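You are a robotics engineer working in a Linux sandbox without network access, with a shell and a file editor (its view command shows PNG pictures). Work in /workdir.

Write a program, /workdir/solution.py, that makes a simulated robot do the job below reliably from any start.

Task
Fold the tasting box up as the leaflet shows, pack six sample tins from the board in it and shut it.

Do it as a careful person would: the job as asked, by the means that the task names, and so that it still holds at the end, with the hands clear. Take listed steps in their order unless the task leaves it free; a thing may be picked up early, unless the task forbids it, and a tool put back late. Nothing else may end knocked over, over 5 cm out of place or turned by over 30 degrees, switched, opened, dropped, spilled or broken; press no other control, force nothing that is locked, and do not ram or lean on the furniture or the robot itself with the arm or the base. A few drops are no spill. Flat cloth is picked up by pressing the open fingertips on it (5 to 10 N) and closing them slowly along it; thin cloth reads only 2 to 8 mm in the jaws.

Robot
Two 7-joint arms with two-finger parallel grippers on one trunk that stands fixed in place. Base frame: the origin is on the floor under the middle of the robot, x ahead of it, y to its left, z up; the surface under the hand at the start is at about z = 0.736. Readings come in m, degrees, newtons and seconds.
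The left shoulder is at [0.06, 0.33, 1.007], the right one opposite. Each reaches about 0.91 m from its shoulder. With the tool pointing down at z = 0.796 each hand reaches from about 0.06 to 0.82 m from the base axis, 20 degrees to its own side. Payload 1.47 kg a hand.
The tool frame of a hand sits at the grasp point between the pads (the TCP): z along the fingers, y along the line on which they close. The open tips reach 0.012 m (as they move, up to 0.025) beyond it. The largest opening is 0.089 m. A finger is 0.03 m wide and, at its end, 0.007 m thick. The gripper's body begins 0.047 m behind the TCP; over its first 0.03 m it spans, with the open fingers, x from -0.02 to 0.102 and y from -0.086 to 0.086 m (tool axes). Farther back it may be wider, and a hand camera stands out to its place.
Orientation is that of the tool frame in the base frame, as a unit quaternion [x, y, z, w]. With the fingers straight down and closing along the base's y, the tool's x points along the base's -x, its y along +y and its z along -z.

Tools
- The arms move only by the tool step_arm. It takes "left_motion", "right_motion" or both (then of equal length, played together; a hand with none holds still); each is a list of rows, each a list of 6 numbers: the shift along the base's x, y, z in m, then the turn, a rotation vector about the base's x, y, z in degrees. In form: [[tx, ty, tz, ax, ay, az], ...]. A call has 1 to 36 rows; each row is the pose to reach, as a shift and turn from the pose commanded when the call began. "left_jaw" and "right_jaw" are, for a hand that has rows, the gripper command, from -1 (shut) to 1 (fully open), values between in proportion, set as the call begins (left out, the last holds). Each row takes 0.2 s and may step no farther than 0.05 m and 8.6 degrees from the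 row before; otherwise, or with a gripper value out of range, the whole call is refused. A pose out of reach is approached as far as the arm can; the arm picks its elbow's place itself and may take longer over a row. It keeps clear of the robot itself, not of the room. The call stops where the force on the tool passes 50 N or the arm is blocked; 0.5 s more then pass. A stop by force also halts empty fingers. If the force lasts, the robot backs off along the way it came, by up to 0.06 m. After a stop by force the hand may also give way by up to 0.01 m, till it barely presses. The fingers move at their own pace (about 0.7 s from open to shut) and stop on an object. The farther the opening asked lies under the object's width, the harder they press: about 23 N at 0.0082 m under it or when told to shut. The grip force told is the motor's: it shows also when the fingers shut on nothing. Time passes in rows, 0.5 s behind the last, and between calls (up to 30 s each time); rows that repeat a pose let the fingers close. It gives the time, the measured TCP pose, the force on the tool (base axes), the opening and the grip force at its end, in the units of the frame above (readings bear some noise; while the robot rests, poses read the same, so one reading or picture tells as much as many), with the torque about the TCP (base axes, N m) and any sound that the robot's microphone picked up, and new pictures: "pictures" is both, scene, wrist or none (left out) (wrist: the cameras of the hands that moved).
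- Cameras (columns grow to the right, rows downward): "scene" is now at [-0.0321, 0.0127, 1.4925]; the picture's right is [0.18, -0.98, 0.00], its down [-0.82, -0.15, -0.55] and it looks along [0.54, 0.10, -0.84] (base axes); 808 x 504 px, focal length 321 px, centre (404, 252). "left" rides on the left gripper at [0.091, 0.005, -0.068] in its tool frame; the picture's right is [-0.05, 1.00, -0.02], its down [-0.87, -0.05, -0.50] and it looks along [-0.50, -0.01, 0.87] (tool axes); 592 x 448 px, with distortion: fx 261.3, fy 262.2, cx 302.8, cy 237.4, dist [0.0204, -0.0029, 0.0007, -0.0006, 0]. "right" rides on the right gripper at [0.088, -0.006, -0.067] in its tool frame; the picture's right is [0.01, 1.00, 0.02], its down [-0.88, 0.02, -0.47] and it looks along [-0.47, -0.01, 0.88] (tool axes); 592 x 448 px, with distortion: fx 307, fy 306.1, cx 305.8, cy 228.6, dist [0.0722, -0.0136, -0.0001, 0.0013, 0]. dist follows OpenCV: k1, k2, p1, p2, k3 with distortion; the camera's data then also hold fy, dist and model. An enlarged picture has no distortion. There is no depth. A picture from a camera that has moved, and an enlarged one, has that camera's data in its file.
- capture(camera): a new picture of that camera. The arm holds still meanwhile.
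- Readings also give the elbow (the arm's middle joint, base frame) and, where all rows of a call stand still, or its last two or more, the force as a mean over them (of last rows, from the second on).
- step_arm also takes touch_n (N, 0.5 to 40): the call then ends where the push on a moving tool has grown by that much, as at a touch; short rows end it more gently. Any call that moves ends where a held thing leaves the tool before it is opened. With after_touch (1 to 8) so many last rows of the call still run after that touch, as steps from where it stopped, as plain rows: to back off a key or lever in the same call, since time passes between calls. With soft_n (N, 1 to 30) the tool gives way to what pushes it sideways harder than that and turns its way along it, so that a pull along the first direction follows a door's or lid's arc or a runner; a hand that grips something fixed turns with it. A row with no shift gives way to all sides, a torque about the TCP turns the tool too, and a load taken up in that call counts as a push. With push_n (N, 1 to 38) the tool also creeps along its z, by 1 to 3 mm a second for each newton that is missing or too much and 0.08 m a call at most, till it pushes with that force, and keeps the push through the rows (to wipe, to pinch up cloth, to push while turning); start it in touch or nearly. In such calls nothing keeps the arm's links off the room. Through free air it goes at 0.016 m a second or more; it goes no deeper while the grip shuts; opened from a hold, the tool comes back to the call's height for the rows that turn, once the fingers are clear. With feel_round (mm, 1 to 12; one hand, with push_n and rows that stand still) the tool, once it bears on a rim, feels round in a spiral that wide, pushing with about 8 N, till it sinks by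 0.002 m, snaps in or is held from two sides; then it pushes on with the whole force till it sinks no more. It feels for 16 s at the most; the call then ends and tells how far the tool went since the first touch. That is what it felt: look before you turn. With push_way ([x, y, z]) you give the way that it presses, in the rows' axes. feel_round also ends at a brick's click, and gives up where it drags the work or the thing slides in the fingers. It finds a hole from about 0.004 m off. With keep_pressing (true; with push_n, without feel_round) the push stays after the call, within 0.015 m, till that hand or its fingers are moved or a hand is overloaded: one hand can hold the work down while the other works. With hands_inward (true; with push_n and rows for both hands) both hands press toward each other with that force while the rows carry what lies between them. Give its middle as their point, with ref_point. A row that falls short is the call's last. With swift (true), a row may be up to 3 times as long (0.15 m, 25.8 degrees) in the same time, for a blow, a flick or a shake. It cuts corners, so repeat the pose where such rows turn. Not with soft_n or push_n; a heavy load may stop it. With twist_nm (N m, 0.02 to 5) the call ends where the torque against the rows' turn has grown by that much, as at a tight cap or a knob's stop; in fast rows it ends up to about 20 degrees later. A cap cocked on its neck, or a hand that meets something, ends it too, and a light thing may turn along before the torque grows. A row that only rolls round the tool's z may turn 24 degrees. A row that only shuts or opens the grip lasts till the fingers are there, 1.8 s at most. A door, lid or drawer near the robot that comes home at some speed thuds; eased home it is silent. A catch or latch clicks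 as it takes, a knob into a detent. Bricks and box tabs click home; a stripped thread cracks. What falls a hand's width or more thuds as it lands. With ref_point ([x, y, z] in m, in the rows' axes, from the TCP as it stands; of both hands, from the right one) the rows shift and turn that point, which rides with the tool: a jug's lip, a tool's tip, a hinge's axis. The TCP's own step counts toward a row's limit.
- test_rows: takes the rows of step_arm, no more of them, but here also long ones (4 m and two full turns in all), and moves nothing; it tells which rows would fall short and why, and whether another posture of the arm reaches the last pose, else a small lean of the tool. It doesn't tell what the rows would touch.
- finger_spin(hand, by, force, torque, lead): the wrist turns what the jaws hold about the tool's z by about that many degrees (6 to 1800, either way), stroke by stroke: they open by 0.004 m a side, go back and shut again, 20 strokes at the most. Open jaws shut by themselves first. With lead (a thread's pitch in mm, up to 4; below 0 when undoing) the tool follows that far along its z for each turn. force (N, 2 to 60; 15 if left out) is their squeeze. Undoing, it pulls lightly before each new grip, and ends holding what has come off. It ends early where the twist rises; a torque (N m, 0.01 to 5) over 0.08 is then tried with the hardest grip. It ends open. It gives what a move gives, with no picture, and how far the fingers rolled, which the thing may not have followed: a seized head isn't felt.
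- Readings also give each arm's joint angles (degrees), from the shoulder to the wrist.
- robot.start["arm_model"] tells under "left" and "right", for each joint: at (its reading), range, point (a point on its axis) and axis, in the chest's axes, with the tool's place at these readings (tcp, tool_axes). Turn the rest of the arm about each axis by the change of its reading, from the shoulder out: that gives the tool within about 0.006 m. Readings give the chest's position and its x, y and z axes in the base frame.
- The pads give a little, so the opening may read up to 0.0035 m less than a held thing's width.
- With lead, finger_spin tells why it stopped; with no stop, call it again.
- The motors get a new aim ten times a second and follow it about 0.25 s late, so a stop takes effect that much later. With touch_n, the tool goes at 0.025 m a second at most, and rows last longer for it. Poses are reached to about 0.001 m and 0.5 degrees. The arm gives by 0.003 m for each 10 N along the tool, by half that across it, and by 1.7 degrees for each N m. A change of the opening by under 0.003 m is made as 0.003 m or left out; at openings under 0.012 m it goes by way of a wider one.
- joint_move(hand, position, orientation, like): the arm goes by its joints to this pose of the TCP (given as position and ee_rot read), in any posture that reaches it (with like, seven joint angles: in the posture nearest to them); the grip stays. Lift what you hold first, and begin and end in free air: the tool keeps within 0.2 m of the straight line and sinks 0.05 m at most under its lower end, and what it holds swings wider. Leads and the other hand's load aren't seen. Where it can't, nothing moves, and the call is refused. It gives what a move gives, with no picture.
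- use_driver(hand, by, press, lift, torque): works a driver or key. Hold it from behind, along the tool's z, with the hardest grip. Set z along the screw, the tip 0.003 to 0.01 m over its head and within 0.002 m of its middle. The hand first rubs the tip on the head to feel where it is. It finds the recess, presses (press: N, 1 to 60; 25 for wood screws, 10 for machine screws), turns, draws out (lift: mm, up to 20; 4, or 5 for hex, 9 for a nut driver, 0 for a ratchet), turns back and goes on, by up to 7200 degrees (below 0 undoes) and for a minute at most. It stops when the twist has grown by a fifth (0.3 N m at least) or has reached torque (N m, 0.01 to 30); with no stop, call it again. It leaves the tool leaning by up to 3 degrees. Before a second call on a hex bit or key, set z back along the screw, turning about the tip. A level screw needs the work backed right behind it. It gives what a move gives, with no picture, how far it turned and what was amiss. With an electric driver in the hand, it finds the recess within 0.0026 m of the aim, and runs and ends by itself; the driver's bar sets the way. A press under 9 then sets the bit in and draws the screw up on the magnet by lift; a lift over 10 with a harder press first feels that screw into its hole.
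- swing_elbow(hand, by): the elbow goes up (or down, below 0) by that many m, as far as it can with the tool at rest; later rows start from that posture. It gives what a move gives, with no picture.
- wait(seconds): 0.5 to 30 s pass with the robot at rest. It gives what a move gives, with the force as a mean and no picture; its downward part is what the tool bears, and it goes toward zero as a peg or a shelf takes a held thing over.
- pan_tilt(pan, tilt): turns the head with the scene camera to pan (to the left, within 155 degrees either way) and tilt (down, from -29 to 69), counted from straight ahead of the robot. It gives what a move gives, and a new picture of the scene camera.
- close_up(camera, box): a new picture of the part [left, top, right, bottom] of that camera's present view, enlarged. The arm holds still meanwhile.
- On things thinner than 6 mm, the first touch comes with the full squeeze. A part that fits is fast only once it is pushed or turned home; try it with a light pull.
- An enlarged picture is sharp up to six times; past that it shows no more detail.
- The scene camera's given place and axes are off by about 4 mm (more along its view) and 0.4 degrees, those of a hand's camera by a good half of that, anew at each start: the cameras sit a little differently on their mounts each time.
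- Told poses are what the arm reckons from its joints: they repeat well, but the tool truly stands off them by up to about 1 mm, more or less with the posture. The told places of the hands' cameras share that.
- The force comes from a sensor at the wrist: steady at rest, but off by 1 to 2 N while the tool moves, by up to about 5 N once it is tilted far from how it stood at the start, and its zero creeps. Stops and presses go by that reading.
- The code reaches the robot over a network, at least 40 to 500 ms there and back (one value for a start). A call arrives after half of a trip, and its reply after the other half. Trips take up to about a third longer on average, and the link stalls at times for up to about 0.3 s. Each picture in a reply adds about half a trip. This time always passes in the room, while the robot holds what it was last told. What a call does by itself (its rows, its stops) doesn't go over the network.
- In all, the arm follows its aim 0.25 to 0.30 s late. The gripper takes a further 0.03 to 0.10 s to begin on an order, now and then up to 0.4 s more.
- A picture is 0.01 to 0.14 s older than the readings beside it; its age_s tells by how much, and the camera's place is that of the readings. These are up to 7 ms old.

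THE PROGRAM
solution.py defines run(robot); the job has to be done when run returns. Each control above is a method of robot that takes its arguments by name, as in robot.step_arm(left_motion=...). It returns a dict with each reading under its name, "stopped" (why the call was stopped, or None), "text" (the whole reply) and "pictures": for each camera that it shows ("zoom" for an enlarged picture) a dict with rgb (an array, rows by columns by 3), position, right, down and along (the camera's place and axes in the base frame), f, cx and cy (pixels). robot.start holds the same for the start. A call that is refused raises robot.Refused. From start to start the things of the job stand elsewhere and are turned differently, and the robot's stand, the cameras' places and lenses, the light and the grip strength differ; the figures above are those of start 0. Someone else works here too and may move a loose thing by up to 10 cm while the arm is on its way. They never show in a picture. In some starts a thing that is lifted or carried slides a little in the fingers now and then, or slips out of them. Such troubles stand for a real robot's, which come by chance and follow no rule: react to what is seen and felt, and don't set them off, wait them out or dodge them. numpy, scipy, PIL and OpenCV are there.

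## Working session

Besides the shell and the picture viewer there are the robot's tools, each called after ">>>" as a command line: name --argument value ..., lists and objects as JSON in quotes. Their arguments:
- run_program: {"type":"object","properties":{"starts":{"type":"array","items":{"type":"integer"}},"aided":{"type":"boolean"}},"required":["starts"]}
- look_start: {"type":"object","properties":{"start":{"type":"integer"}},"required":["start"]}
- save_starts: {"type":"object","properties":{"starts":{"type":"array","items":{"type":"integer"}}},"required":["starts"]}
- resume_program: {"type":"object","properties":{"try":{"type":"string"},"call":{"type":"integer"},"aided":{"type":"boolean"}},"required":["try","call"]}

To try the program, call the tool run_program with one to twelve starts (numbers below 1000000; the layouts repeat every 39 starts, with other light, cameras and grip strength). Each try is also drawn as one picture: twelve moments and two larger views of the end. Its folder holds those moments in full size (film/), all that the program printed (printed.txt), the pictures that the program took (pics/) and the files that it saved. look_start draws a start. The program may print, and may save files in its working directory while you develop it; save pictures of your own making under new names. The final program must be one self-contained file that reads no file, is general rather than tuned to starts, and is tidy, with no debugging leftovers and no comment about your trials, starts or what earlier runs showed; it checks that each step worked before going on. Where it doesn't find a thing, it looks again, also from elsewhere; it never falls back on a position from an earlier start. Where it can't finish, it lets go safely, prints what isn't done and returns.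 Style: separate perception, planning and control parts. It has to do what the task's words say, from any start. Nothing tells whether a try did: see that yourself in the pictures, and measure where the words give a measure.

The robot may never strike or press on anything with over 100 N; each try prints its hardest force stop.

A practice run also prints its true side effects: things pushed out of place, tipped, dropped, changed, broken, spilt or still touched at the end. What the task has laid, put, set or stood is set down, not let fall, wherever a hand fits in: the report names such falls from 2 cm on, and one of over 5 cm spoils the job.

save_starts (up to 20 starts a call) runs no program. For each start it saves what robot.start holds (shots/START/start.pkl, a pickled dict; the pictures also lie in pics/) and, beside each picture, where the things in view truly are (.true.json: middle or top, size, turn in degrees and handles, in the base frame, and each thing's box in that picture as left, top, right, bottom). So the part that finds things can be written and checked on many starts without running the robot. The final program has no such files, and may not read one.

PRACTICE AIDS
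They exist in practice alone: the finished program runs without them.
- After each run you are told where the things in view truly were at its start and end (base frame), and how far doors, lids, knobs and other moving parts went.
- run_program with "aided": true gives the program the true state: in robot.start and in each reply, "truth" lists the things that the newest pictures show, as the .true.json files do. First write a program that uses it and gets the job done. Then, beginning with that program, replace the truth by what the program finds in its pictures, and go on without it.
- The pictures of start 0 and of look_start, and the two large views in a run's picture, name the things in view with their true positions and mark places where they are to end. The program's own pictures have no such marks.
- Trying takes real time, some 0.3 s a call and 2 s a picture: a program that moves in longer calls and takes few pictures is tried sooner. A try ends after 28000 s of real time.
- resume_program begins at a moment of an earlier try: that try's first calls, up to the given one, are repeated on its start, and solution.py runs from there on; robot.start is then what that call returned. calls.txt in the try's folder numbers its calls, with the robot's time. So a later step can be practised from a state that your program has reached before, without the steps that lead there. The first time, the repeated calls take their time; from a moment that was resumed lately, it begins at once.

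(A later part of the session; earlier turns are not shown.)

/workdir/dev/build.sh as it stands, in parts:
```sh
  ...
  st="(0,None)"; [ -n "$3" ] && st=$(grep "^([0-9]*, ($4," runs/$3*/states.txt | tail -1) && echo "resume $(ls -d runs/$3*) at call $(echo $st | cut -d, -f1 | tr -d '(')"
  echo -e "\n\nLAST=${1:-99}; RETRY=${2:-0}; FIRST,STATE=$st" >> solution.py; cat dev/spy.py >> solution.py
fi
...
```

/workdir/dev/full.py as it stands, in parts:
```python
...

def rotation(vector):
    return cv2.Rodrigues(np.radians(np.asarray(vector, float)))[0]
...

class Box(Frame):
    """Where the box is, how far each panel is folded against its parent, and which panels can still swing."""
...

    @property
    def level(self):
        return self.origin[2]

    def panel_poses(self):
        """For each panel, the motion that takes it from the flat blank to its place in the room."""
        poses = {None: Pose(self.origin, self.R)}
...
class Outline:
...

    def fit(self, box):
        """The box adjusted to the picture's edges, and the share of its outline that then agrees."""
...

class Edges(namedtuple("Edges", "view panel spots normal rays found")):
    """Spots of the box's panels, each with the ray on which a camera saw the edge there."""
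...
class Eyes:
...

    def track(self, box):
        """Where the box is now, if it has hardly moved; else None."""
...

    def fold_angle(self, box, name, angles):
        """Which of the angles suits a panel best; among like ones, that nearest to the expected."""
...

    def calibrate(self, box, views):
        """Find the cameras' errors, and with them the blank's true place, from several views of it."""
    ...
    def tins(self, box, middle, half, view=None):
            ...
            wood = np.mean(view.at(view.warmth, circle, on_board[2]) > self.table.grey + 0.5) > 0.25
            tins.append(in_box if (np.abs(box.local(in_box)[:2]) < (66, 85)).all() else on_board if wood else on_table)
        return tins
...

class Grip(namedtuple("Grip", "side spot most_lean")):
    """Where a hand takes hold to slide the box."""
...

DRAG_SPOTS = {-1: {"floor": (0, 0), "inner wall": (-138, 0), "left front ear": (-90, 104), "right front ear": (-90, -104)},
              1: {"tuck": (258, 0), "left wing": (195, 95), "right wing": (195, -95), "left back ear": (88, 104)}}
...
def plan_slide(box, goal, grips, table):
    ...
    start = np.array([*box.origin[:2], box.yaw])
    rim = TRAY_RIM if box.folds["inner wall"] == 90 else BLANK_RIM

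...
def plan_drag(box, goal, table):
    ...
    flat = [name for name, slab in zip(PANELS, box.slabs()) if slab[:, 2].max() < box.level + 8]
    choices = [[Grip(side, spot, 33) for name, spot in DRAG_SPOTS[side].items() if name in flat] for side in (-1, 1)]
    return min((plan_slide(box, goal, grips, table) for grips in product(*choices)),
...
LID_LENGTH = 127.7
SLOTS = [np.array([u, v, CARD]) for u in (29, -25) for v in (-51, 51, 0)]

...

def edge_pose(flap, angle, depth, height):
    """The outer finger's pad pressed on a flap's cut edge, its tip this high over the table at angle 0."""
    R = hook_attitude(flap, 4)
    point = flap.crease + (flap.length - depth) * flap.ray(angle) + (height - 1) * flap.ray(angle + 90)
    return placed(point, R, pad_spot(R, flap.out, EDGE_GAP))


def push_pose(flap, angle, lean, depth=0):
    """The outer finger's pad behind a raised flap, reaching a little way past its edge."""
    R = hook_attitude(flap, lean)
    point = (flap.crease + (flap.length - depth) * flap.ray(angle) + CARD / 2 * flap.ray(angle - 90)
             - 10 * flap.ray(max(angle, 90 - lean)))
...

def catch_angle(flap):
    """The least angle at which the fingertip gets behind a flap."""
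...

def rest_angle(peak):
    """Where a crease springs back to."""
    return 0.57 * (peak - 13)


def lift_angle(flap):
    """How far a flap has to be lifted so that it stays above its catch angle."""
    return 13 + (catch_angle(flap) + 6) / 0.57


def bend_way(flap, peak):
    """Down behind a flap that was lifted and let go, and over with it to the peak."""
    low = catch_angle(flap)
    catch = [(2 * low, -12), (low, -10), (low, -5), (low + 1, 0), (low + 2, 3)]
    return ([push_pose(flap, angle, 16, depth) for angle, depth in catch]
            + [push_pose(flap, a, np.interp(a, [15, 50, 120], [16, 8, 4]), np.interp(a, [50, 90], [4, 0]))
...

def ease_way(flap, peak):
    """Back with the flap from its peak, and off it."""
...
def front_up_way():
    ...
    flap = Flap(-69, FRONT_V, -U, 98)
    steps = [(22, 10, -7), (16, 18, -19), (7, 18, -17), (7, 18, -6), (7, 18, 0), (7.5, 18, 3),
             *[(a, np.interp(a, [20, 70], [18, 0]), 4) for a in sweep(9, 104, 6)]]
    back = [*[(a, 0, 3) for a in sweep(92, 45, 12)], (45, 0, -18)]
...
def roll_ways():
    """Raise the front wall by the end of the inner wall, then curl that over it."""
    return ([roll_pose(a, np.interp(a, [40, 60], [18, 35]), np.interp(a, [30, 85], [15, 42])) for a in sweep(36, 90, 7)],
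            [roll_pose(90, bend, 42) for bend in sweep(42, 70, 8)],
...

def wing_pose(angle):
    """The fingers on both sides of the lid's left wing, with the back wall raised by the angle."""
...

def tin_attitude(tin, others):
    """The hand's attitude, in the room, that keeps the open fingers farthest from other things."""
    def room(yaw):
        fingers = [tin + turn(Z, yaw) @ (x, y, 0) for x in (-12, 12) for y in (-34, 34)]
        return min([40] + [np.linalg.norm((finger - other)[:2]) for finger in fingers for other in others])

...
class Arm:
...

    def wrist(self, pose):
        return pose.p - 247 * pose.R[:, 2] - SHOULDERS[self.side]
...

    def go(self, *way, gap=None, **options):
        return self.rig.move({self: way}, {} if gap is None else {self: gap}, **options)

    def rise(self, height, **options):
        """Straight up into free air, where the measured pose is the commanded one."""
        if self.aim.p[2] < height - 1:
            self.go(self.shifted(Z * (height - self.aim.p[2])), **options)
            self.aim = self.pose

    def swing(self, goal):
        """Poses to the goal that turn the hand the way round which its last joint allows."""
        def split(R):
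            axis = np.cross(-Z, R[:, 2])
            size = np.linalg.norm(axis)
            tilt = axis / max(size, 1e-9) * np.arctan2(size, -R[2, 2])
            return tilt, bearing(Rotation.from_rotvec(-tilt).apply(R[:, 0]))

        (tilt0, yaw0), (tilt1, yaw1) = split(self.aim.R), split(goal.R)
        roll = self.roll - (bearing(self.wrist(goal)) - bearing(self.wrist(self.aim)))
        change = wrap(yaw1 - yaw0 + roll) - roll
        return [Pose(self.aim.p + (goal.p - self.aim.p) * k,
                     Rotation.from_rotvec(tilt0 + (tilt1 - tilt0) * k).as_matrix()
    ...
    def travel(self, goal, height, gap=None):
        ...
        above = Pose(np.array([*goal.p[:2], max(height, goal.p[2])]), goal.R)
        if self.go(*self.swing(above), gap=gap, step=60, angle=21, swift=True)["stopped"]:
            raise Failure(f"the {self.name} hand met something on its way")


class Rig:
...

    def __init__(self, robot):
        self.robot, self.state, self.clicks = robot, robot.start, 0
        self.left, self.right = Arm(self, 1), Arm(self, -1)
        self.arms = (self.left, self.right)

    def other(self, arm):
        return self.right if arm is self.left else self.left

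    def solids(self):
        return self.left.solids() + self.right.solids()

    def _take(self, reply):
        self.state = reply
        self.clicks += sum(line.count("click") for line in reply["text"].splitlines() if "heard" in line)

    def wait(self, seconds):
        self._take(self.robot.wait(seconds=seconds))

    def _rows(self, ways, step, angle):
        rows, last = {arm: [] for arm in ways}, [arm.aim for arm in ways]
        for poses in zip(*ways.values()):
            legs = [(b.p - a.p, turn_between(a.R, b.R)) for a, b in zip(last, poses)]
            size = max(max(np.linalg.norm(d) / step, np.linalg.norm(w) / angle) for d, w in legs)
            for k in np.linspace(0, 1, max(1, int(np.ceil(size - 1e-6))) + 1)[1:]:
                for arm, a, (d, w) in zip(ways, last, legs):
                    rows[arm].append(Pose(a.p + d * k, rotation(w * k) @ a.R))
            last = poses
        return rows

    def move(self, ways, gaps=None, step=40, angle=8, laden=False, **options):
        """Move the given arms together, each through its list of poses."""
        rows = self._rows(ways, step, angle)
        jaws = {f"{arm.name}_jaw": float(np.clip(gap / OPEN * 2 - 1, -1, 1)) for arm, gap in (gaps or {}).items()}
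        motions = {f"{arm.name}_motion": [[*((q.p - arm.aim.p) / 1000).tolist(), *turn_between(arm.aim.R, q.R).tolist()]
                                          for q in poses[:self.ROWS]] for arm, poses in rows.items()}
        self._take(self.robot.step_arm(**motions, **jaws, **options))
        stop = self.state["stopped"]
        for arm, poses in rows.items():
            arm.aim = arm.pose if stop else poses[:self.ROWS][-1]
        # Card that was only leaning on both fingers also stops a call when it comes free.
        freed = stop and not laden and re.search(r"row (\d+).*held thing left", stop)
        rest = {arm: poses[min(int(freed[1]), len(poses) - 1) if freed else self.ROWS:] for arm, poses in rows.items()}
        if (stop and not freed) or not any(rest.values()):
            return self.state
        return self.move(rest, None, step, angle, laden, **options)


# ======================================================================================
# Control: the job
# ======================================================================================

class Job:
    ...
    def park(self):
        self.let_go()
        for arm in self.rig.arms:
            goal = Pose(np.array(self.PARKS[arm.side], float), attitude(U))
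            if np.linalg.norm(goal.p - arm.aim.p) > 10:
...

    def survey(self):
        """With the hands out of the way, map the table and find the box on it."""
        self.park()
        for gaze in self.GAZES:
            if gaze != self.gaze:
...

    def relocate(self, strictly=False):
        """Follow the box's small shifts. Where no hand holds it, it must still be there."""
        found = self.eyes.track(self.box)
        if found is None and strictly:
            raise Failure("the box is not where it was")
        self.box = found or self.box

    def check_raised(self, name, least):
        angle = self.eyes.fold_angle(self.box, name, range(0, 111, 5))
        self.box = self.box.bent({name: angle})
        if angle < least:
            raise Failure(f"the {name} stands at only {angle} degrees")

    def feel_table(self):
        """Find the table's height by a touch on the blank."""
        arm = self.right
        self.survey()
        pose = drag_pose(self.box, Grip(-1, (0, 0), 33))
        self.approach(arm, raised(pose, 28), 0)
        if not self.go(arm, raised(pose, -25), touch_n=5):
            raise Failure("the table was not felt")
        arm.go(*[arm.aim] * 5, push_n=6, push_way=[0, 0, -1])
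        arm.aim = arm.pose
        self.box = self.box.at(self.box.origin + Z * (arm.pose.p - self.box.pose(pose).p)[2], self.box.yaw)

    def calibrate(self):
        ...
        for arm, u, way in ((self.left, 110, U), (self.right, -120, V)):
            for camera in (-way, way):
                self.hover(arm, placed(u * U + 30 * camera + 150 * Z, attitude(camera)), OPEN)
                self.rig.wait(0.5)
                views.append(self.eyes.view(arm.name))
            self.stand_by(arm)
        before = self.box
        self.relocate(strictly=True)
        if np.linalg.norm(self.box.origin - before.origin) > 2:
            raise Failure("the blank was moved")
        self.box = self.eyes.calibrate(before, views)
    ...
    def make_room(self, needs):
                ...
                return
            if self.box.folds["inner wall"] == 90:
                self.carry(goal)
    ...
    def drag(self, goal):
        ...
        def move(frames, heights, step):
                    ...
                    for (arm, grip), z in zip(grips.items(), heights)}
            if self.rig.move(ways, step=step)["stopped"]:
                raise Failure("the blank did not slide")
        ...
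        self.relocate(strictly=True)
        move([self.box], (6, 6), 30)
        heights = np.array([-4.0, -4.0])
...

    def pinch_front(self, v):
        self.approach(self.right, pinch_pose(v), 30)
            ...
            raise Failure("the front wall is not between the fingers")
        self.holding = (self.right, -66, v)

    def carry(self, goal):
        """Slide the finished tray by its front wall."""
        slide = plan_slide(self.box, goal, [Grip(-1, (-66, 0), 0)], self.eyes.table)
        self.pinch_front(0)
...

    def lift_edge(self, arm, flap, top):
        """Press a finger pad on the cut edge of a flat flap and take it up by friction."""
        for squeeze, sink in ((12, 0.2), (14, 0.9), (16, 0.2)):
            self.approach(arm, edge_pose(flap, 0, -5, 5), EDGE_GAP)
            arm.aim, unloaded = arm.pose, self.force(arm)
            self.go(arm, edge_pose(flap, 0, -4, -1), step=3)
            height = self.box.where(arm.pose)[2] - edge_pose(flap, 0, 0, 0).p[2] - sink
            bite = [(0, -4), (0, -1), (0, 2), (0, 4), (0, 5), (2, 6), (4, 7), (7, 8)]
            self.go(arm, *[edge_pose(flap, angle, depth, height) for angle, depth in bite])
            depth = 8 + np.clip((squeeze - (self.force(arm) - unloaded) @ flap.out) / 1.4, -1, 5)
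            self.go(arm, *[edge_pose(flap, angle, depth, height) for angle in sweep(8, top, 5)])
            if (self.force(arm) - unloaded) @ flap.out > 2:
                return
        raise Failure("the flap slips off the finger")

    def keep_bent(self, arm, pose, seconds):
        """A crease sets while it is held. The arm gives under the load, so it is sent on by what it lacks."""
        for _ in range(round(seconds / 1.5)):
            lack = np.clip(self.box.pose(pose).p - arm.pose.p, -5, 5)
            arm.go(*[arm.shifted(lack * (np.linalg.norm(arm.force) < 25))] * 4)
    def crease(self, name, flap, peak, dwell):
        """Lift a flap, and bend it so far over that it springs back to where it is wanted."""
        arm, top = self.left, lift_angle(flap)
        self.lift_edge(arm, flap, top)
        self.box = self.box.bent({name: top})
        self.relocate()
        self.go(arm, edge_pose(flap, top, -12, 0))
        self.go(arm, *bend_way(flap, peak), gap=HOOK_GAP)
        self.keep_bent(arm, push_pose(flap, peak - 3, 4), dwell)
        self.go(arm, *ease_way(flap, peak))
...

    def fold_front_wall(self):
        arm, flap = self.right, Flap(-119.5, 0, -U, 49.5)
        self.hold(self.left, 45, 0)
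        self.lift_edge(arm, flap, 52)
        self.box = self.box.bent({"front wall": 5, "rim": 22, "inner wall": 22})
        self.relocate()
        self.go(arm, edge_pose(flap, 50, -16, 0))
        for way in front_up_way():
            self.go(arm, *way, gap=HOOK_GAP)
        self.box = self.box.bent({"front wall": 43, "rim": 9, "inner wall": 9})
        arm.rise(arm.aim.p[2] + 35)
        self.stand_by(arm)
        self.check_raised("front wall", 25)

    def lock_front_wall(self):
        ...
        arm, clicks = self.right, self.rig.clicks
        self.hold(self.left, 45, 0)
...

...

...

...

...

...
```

```bash
cd /workdir
python3 - <<'E'
import sys; sys.path.insert(0,'dev')
from ed import *
# ---- perception: limited reach
between('''    def fit(self, box):''','''class Edges(''','''    def fit(self, box, span=12):
        """The box adjusted to the edges within a span of its outline, and the share of the outline that then agrees."""
        doubt = np.array([span / 10, span / 10, span / 20] + [3] * len(box.loose))

        def varied(change):
            return box.moved(*change[:3]).bent({name: box.folds[name] + c for name, c in zip(box.loose, change[3:])})

        change = np.zeros(len(doubt))
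        for reach in np.geomspace(span, 3, 3):
            edges = self.edges(varied(change), reach)
            change = robust_fit(lambda c: edges.misses(varied(c)), change, doubt, reach / np.array([2, 3, 5, 5]))
        return varied(change), np.mean(edges.found & (np.abs(edges.misses(varied(change))) < 2.5))


''')
between('''    def track(self, box):''','''    def fold_angle(''','''    def track(self, box, span):
        """Where the box is now, if it has moved by less than the span; else None."""
        try:
            found, agreement = self.outline(box).fit(box, span)
        except Failure:
            return None
        return found if agreement > 0.55 and np.linalg.norm(found.origin - box.origin) < span else None

''')
between('''    def fold_angle(''','''    def calibrate(self, box, views)''','''    def best_fold(self, box, choices):
        """The box with the choice of folds that suits the picture best; among like ones, the nearest to its own."""
        outline = self.outline(box)
        return box.bent(max(choices, key=lambda folds: outline.score(box.bent(folds))
                            - 3 * max(abs(angle - box.folds[name]) for name, angle in folds.items())))

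''')
# ---- planning
between('''class Grip(namedtuple''','''DRAG_SPOTS =''','''class Grip(namedtuple("Grip", "side spot may_lean")):
    """Where a hand takes hold to slide the box."""

    def lean(self, distance):
        """How far the hand leans toward its shoulder at this distance from it: for reach, yet with the wrist bent."""
        return np.interp(distance, [230, 780], [-18, 33]) * self.may_lean


''')
sub("Grip(side, spot, 33) for","Grip(side, spot, True) for")
sub("Grip(-1, (0, 0), 33)","Grip(-1, (0, 0), True)")
sub("Grip(-1, (-66, 0), 0)","Grip(-1, (-66, 0), False)")
between('''def edge_pose(''','''def push_pose(''','''def edge_pose(flap, angle, depth, height):
    """The outer finger's pad pressed on a flap's cut edge, its tip this high over the table at angle 0.

    The arm gives far more across than upward, so the depth is taken almost level.
    """
    R = hook_attitude(flap, 4)
    point = flap.crease + flap.length * flap.ray(angle) - depth * flap.ray(angle / 3) + (height - 1) * flap.ray(angle + 90)
    return placed(point, R, pad_spot(R, flap.out, EDGE_GAP))


''')
between('''def catch_angle(''','''def ease_way(''','''def rest_angle(peak):
    """Where a crease springs back to."""
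    return 0.57 * (peak - 13)


def bend_way(flap, peak):
    """Down behind a flap that was lifted and let go, staying clear of the table, and over with it to the peak."""
    low = np.degrees(np.arcsin(13.6 / flap.length))
    catch = [(40, -18), (low + 8, -12), (low, -8), (low, -3), (low, 1), (low + 2, 3)]
    return ([push_pose(flap, angle, 16, depth) for angle, depth in catch]
            + [push_pose(flap, a, np.interp(a, [20, 50, 120], [16, 8, 4]), np.interp(a, [50, 90], [4, 0]))
               for a in sweep(low + 7, peak, 8)])


''')
sub('''[(22, 10, -7), (16, 18, -19), (7, 18, -17), (7, 18, -6), (7, 18, 0), (7.5, 18, 3),
             *[(a, np.interp(a, [20, 70], [18, 0]), 4) for a in sweep(9, 104, 6)]]''',
'''[(26, 10, -7), (16, 18, -17), (8.8, 18, -12), (8.8, 18, -4), (8.8, 18, 1), (9.5, 18, 4),
             *[(a, np.interp(a, [20, 70], [18, 0]), 5) for a in sweep(11, 104, 6)]]''')
sub('''def wing_pose(angle):''','''def reroll_ways():
    """The outer finger raises a front wall whose inner wall is already curled over."""
    return [inner_pad_pose(u, z, 42, ROLL_GAP) for u, z in ((-85, 62), (-55, 65), (-34, 67))], roll_ways()[-1]


def wing_pose(angle):''')
sub('''    return ([roll_pose(a, np.interp(a, [40, 60], [18, 35]), np.interp(a, [30, 85], [15, 42])) for a in sweep(36, 90, 7)],''',
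    '''    return ([roll_pose(a, np.interp(a, [40, 60], [18, 35]), np.interp(a, [30, 85], [15, 42])) for a in sweep(30, 90, 7)],''')
# ---- control
between('''    def go(self, *way, gap=None, **options):''','''    def swing(self''','''    def go(self, *way, gap=None, **options):
        return self.rig.move({self: way}, {} if gap is None else {self: gap}, **options)

    def rise(self, height, **options):
        """Straight up into free air, where the measured pose is the commanded one."""
        if self.aim.p[2] < height - 1:
            self.go(self.shifted(Z * (height - self.aim.p[2])), **options)
            self.aim = self.pose

    def untwist(self):
        """Turn the wrist back to its usual side, with the tool ending where it is."""
        goal = {"position": (self.aim.p / 1000).tolist(), "orientation": Rotation.from_matrix(self.aim.R).as_quat().tolist()}
        for elbow in (30, 15, 45, 0, 60):
            try:
                self.rig.take(self.rig.robot.joint_move(hand=self.name, like=[elbow, -40, -elbow, 130, -20, 80, 0], **goal))
            except self.rig.robot.Refused:
                continue
            self.aim = self.pose
            return

''')
sub('''    def wrist(self, pose):''','''    @property
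    def twisted(self):
        """Whether the wrist has flipped over, which leaves it little range."""
        return abs(self._read("joint angles")[4]) > 100

    def wrist(self, pose):''')
sub('''        if self.go(*self.swing(above), gap=gap, step=60, angle=21, swift=True)["stopped"]:
            raise Failure(f"the {self.name} hand met something on its way")
''','''        if self.go(*self.swing(above), gap=gap, step=60, angle=21, swift=True):
            raise Failure(f"the {self.name} hand did not get to its place")
        self.aim = self.pose
''')
sub("self._take(","self.take(",2)
sub("def _take(","def take(")
between('''    def move(self, ways''',None,'''    def move(self, ways, gaps=None, step=40, angle=8, laden=False, **options):
        """Move the given arms together, each through its list of poses. Gives what stopped them, if anything."""
        rows = self._rows(ways, step, angle)
        jaws = {f"{arm.name}_jaw": float(np.clip(gap / OPEN * 2 - 1, -1, 1)) for arm, gap in (gaps or {}).items()}
        motions = {f"{arm.name}_motion": [[*((q.p - arm.aim.p) / 1000).tolist(), *turn_between(arm.aim.R, q.R).tolist()]
                                          for q in poses[:self.ROWS]] for arm, poses in rows.items()}
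        self.take(self.robot.step_arm(**motions, **jaws, **options))
        stop, short = self.state["stopped"], re.search(r"out of reach.*?row (\\d+)", self.state["text"])
        for arm, poses in rows.items():
            arm.aim = arm.pose if stop or short else poses[:self.ROWS][-1]
        # Card that was only leaning on both fingers also stops a call when it comes free.
        freed = stop and not laden and re.search(r"row (\\d+).*held thing left", stop)
        if stop and not freed:
            return stop
        done = min(int(freed[1]), len(poses) - 1) if freed else int(short[1]) if short else self.ROWS
        if done >= len(poses):
            return "the pose is out of reach" if short else None
        return self.move({arm: poses[done:] for arm, poses in rows.items()}, None, step, angle, laden, **options)


''')
# ---- job
between('''    def __init__(self, robot):
        self.robot, self.rig = robot, Rig(robot)''','''    def survey(self):''','''    def __init__(self, robot):
        self.robot, self.rig = robot, Rig(robot)
        self.left, self.right = self.rig.arms
        self.eyes = Eyes(robot, self.rig.solids)
        self.box = Box((500, 150, 738), 90)
        self.gaze = self.holding = self.anchor = None

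    # ---- moving in the box frame

    def go(self, arm, *way, **options):
        """Move through poses of the box frame; a stop on the way is a failure unless a touch was sought."""
        stopped = arm.go(*[self.box.pose(pose) for pose in way], **options)
        if stopped and "touch_n" not in options:
            raise Failure(f"the {arm.name} hand was stopped: {stopped}")
        return stopped

    def hover(self, arm, pose, gap=None, height=105):
        arm.rise(self.box.level + height)
        if arm.twisted:
            self.park(arm)
        arm.travel(self.box.pose(pose), self.box.level + height, gap)

    def approach(self, arm, pose, gap, height=105):
        """Come down on a pose from above, after a last look at the box."""
        self.hover(arm, pose, gap, height)
        self.relocate(strictly=self.holding is None)
        self.go(arm, raised(pose, 4), pose, step=12)

    def grip(self, arm, gap):
        arm.go(arm.aim, gap=gap)

    def force(self, arm):
        return arm.force @ self.box.R

    def stand_by(self, arm):
        if self.holding and self.holding[0] is arm:
            self.holding = None
        self.hover(arm, standby_pose(arm.side))

    def note_hold(self, arm, *spot):
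        self.holding, self.anchor = (arm, *spot), arm.pose.p

    def hold(self, arm, u, v, lean=35):
        """Pin the card to the table with shut fingers."""
        if self.holding != (arm, u, v):
            self.stand_by(self.rig.other(arm))
            self.holding = None
            self.approach(arm, hold_pose(arm.side, u, v, lean), 0)
            self.note_hold(arm, u, v)
            arm.go(*[arm.aim] * 5, push_n=34, soft_n=1, keep_pressing=True, push_way=[0, 0, -1])
            arm.aim = arm.pose
            self.relocate(strictly=True)

    def let_go(self):
        """Open what is pinched and lift both hands off."""
        for arm in self.rig.arms:
            if 1.5 < arm.gap < 19:
                self.grip(arm, arm.gap + 20)
            arm.rise(self.box.level + 125)
        self.holding = None

    def park(self, *arms):
        for arm in arms:
            goal = Pose(np.array(self.PARKS[arm.side], float), attitude(U))
            if np.linalg.norm(goal.p - arm.aim.p) > 10:
                arm.travel(goal, self.box.level + 170, 0)
            if arm.twisted:
                arm.untwist()

    # ---- looking

''')
sub('''        self.park()
        for gaze in''','''        self.let_go()
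        self.park(*self.rig.arms)
        for gaze in''')
between('''    def relocate(self''','''    def feel_table(''','''    def relocate(self, strictly=False):
        """Follow the box's small shifts. A hand that holds it tells most of them, as it goes along."""
        if self.holding:
            place = self.holding[0].pose.p
            self.box, self.anchor = self.box.moved(*(place - self.anchor)[:2], 0), place
        found = self.eyes.track(self.box, 6 if self.holding else 12)
        if found is None and strictly:
            raise Failure("the box is not where it was")
        self.box = found or self.box

    def check_raised(self, name, least):
        self.box = self.eyes.best_fold(self.box, [{name: angle} for angle in range(0, 111, 5)])
        if self.box.folds[name] < least:
            raise Failure(f"the {name} stands at only {self.box.folds[name]} degrees")

    def look_down(self, arm, point, camera):
        """A picture by a hand's camera of the surroundings of a point of the box frame."""
        self.hover(arm, placed(point + 150 * Z, attitude(camera)), OPEN)
        self.rig.wait(0.5)
        return self.eyes.view(arm.name)

''')
sub('''        self.box = self.box.at(self.box.origin + Z * (arm.pose.p - self.box.pose(pose).p)[2], self.box.yaw)
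''','''        self.relocate(strictly=True)
        self.box = self.box.at(self.box.origin + Z * (arm.pose.p - self.box.pose(pose).p)[2], self.box.yaw)
''')
sub('''            for camera in (-way, way):
                self.hover(arm, placed(u * U + 30 * camera + 150 * Z, attitude(camera)), OPEN)
                self.rig.wait(0.5)
                views.append(self.eyes.view(arm.name))
''','''            views += [self.look_down(arm, u * U + 30 * camera, camera) for camera in (-way, way)]
''')
sub('''            if self.rig.move(ways, step=step)["stopped"]:''','''            if self.rig.move(ways, step=step):''')
between('''        move([self.box], (6, 6), 30)''','''    def pinch_front''','''        move([self.box], (6, 6), 20)
        heights = np.array([-4.0, -4.0])
        stages = [([self.box], 3)] * 2 + [(slide.frames[k:k + 4], 20) for k in range(0, len(slide.frames), 4)]
        for frames, step in stages:
            move(frames, heights, step)
            heights -= [(15 - arm.force[2]) / 4 for arm in grips]

''')
sub("        self.holding = (self.right, -66, v)\n","        self.note_hold(self.right)\n")
sub("        self.holding = (right, -68, 0)\n","        self.note_hold(right)\n")
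between('''    def lift_edge(''','''    def keep_bent(''','''    def lift_edge(self, arm, flap, top):
        """Press a finger pad on the cut edge of a flat flap, take it up by friction and let it spring back."""
        for squeeze, sink in ((12, 0.2), (14, 0.9), (16, 0.2)):
            self.approach(arm, edge_pose(flap, 0, -5, 5), EDGE_GAP)
            arm.aim, unloaded = arm.pose, self.force(arm)
            self.go(arm, edge_pose(flap, 0, -4, -1), step=3)
            height = self.box.where(arm.pose)[2] - edge_pose(flap, 0, 0, 0).p[2] - sink
            bite = [(0, -4), (0, -1), (0, 2), (0, 4), (0, 5), (2, 6), (4, 7), (7, 8)]
            self.go(arm, *[edge_pose(flap, angle, depth, height) for angle, depth in bite])
            depth = 8 + np.clip((squeeze - (self.force(arm) - unloaded) @ flap.out) / 1.4, -1, 5)
            self.go(arm, *[edge_pose(flap, angle, depth, height) for angle in sweep(8, 36, 5)])
            if (self.force(arm) - unloaded) @ flap.out > 2:
                lack = np.clip((arm.aim.p - arm.pose.p)[2] + 2, 0, 4)
                way = [raised(edge_pose(flap, angle, depth, height), lack) for angle in (*sweep(40, top, 5), top, top)]
                self.go(arm, *way, raised(edge_pose(flap, top, -12, 0), 8))
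                return
        raise Failure("the flap slips off the finger")

''')
sub('''        arm, top = self.left, lift_angle(flap)
        self.lift_edge(arm, flap, top)
        self.box = self.box.bent({name: top})
        self.relocate()
        self.go(arm, edge_pose(flap, top, -12, 0))
        self.go(arm, *bend_way(flap, peak), gap=HOOK_GAP)
''','''        arm, way = self.left, bend_way(flap, peak)
        if self.box.folds[name] < 15:
            self.lift_edge(arm, flap, 52)
            self.box = self.box.bent({name: rest_angle(52)})
        else:
            self.hover(arm, way[0], HOOK_GAP)
        self.relocate()
        self.go(arm, *way, gap=HOOK_GAP, step=15)
''')
between('''    def fold_front_wall(self):''','''    def fold_wing(''','''    def fold_front_wall(self):
        arm, ways = self.right, front_up_way()
        self.hold(self.left, 45, 0)
        if self.box.folds["rim"] + self.box.folds["inner wall"] < 12:
            self.lift_edge(arm, Flap(-119.5, 0, -U, 49.5), 58)
            self.box = self.box.bent({"rim": 4, "inner wall": 15})
        else:
            self.hover(arm, ways[0][0], HOOK_GAP, 130)
        self.relocate()
        for way in ways:
            self.go(arm, *way, gap=HOOK_GAP, step=20)
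        self.box = self.box.bent(FRONT_STATES["creased"])
        arm.rise(arm.aim.p[2] + 35)
        self.stand_by(arm)
        if self.front_state() == "flat":
            raise Failure("the front wall still lies flat")

    def front_state(self):
        self.box = self.eyes.best_fold(self.box, FRONT_STATES.values())
        return next(state for state, folds in FRONT_STATES.items() if folds.items() <= self.box.folds.items())

    def roll_front_wall(self, ways):
        """Roll the inner wall over the ears and squeeze it home: briefly, so that its spring sinks the tabs in."""
        arm = self.right
        self.hover(arm, ways[0][0], ROLL_GAP, 135)
        for way in ways:
            self.go(arm, *way, step=15)
        self.go(arm, *[inner_pad_pose(-32, z, lean, LOCK_GAP) for z, lean in ((34, 8), (24, 0), (6, 0))], step=6, gap=LOCK_GAP)
        for _ in range(3):
            self.go(arm, *[inner_pad_pose(-59, 6, 0, 12)] * 3, step=4, gap=0)
            home = arm.gap < 13
            self.go(arm, *[inner_pad_pose(-60, 6, 0, 20)] * 5, gap=20)
            if home:
                return
        raise Failure("the inner wall did not go home")

    def lock_front_wall(self):
        """Bring the inner wall down behind the front wall and press its tabs into their slots."""
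        arm = self.right
        self.hold(self.left, 45, 0)
        state = self.front_state()
        if state != "down":
            self.relocate()
            self.roll_front_wall(reroll_ways() if state == "curled" else roll_ways())
        self.box = self.box.squared([*FRONT_STATES["down"], "left side", "right side", "left front ear", "right front ear"])
        for v, z in ((FRONT_V, 43), (FRONT_V, 36), (47, 38), (-47, 38)):
            self.approach(arm, placed((-62, v, 56), attitude(-V)), 0, 90)
            self.go(arm, *[placed((-62, v, z), attitude(-V))] * 6, step=2)
            if self.rig.clicks >= 2:
                return
        self.stand_by(arm)
        self.front_state()
        raise Failure("the tabs did not click into their slots")

''')
sub('''class Box(Frame):''','''FRONT_STATES = {state: dict(zip(("front wall", "rim", "inner wall"), angles)) for state, angles in {
    "flat": (0, 0, 0), "creased": (41, 6, 15), "curled": (51, 52, 66), "down": (90, 90, 90)}.items()}


class Box(Frame):''')
sub('''Flap(245, -25, U, 41), 134, 0)''','''Flap(245, -25, U, 41), 143, 0)''')
between('''    def pack(self):''','''    # ---- shutting''','''    def pack(self):
        """Fill the free places in the box, and look at it and the table again whenever something is amiss."""
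        missed = []
        for _ in range(8):
            packed, loose = self.find_tins()
            if len(packed) == len(SLOTS):
                return
            if not loose:
                raise Failure(f"only {len(packed)} tins were found")
            loose.sort(key=lambda tin: (sum(apart(tin, place) < 20 for place in missed), apart(tin, self.box.origin)))
            while loose and len(packed) < len(SLOTS):
                tin = loose.pop(0)
                slot = free_slot(self.box, packed + loose)
                if not self.transfer(tin, slot, packed + loose):
                    missed.append(tin)
                    break
                packed.append(self.box.world(slot))
        raise Failure("the tins did not all get into the box")

    def find_tins(self):
        """The tins that stand at their places in the box, and the others within reach."""
        self.park(self.left)
        inside = self.eyes.tins(self.box, self.box.origin, 110, self.look_down(self.right, 25 * U, -U))
        inside = [tin for tin in inside if self.box.holds(tin)]
        self.park(self.right)
        self.relocate(strictly=True)
        outside = [tin for tin in self.eyes.tins(self.box, np.array([540, -20]), np.array([300, 400]))
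                   if not self.box.holds(tin) and reach_margin(tin[:2], self.right.side) > -30]
        strays = [tin for tin in inside if min(apart(tin, self.box.world(slot)) for slot in SLOTS) > 7]
        return [tin for tin in inside if not any(tin is stray for stray in strays)], strays + outside

    def transfer(self, tin, slot, others):
        """Move a tin to a place in the box. If the box has gone meanwhile, the tin is put back."""
        source, goal = self.pick(tin, others), tin_pose(slot, attitude(-U - V))
        if source is None or not self.bear(self.box.pose(goal)):
            return False
        try:
            self.relocate(strictly=True)
        except Failure:
            self.set_down(source)
            raise
        return self.set_down(self.box.pose(goal))

    def pick(self, tin, others):
        """Grip a tin after a close look at it. Gives the hand's pose there, or None."""
        arm, R = self.right, tin_attitude(tin, [*others, *self.box.world(WALL_SPOTS)])
        arm.travel(tin_pose(tin, R), self.box.level + 115, 56)
        rings = find_rings(self.eyes.view(arm.name), tin[:2] - 36, tin[:2] + 36, tin[2] + TIN_HEIGHT)
        if not rings:
            return None
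        pose = tin_pose(np.append(rings[0], tin[2]), R)
        if not arm.go(raised(pose, 50), raised(pose, 26), step=12) and not arm.go(pose, touch_n=8):
            self.grip(arm, 0)
            if arm.gap > 28:
                return pose
        self.grip(arm, 56)
        return None

    def bear(self, pose):
        """Carry the held tin to above a pose, just high enough to pass the walls. Tells whether it is still held."""
        arm, height = self.right, self.box.level + 88
        arm.rise(height, laden=True)
        return arm.gap > 28 and not arm.go(*arm.swing(Pose(np.append(pose.p[:2], height), pose.R)), step=30, laden=True)

    def set_down(self, pose):
        arm = self.right
        if not self.bear(pose) or arm.go(raised(pose, 26), step=12, laden=True):
            return False
        arm.go(raised(pose, -3), touch_n=4, laden=True)
        self.grip(arm, arm.gap + 8)
        return arm.pose.p[2] < pose.p[2] + 8

''')
sub('''        self.park()
        self.rig.wait(3)''','''        self.let_go()
        self.park(left, right)
        self.rig.wait(3)''')
sub('''def rotation(vector):''','''def apart(a, b):
    """The distance between two points, seen from above."""
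    return np.linalg.norm(np.subtract(a[:2], b[:2]))


def rotation(vector):''')
sub('''    def panel_poses(self):''','''    def holds(self, point):
        return (np.abs(self.local(point)[:2]) < (66, 85)).all()

    def panel_poses(self):''')
sub('''in_box if (np.abs(box.local(in_box)[:2]) < (66, 85)).all() else''','''in_box if box.holds(in_box) else''')
sub('''SLOTS = [''','''WALL_SPOTS = np.insert(border(*mirrored((-78, 100), (78, 100))), 2, 0, 1)
SLOTS = [''')
sub('''def tin_attitude(''','''def free_slot(box, tins):
    """The first place in the box that no tin is near."""
    return max(SLOTS, key=lambda slot: min([42] + [apart(tin, box.world(slot)) for tin in tins]))


def tin_attitude(''')
sub('''[np.linalg.norm((finger - other)[:2]) for''','''[apart(finger, other) for''')
s=open('dev/spy.py').read()
s=s.replace("spy_on(Eyes,'fold_angle',lambda s,r,box,name,a:log('  angle',name,r))","spy_on(Eyes,'best_fold',lambda s,r,box,c:log('  angle',{n:r.folds[n] for n in list(c)[0]}))").replace("def note_fit(s,r,box):","def note_fit(s,r,box,*a):").replace("if not r['stopped']: DATA","if not r: DATA")
s=s.replace("if name in('step_arm','wait'):","if name=='joint_move': log('JOINT MOVE',k['hand'],r[k['hand']+'_joint angles'])\n            if name in('step_arm','wait'):")
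s=s.replace("def run(robot):","import builtins\ndef print(*a,**k):\n    builtins.print(*a,**k)\n    if 'file' not in k: log('SAY',*a)\ndef run(robot):")
open('dev/spy.py','w').write(s)
E
dev/build.sh 99 1
```

```text
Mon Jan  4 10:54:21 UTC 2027
```

```bash
cd /workdir && python3 - <<'E'
import sys; sys.path.insert(0,'dev')
from ed import *
between('''    def transfer(self''','''    def pick(self''','''    def transfer(self, tin, slot, others):
        """Move a tin to a place in the box. If it cannot get there, it is put back."""
        source, goal = self.pick(tin, others), tin_pose(slot, attitude(-U - V))
        if source is None:
            return False
        try:
            if not self.bear(self.box.pose(goal)):
                return False
            self.relocate(strictly=True)
            return self.set_down(self.box.pose(goal))
        finally:
            if self.right.laden:
                self.set_down(source)

''')
sub('''            if arm.gap > 28:
                return pose''','''            if arm.laden:
                return pose''')
sub('''        return arm.gap > 28 and not''','''        return arm.laden and not''')
sub('''        if not self.bear(pose) or arm.go(raised(pose, 26), step=12, laden=True):
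            return False
        arm.go(raised(pose, -3), touch_n=4, laden=True)
''','''        if not self.bear(pose):
            return False
        arm.go(raised(pose, 26), step=12, laden=True)
        if not arm.laden:
            return False
        arm.go(raised(pose, -3), touch_n=4, laden=True)
''')
sub('''    @property
    def roll(self):''','''    @property
    def laden(self):
        """Whether the fingers squeeze something as thick as a tin."""
        return self.gap > 15 and self._read("gripper_force") > 5

    @property
    def roll(self):''')
sub('''    def holds(self, point):''','''    @property
    def has_tray(self):
        return self.folds["inner wall"] > 80

    def holds(self, point):''')
sub('''self.box.folds["inner wall"] == 90''','''self.box.has_tray''')
sub('''box.folds["inner wall"] == 90''','''box.has_tray''')
E
dev/build.sh 99 1
```

```text
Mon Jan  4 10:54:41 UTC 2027
```

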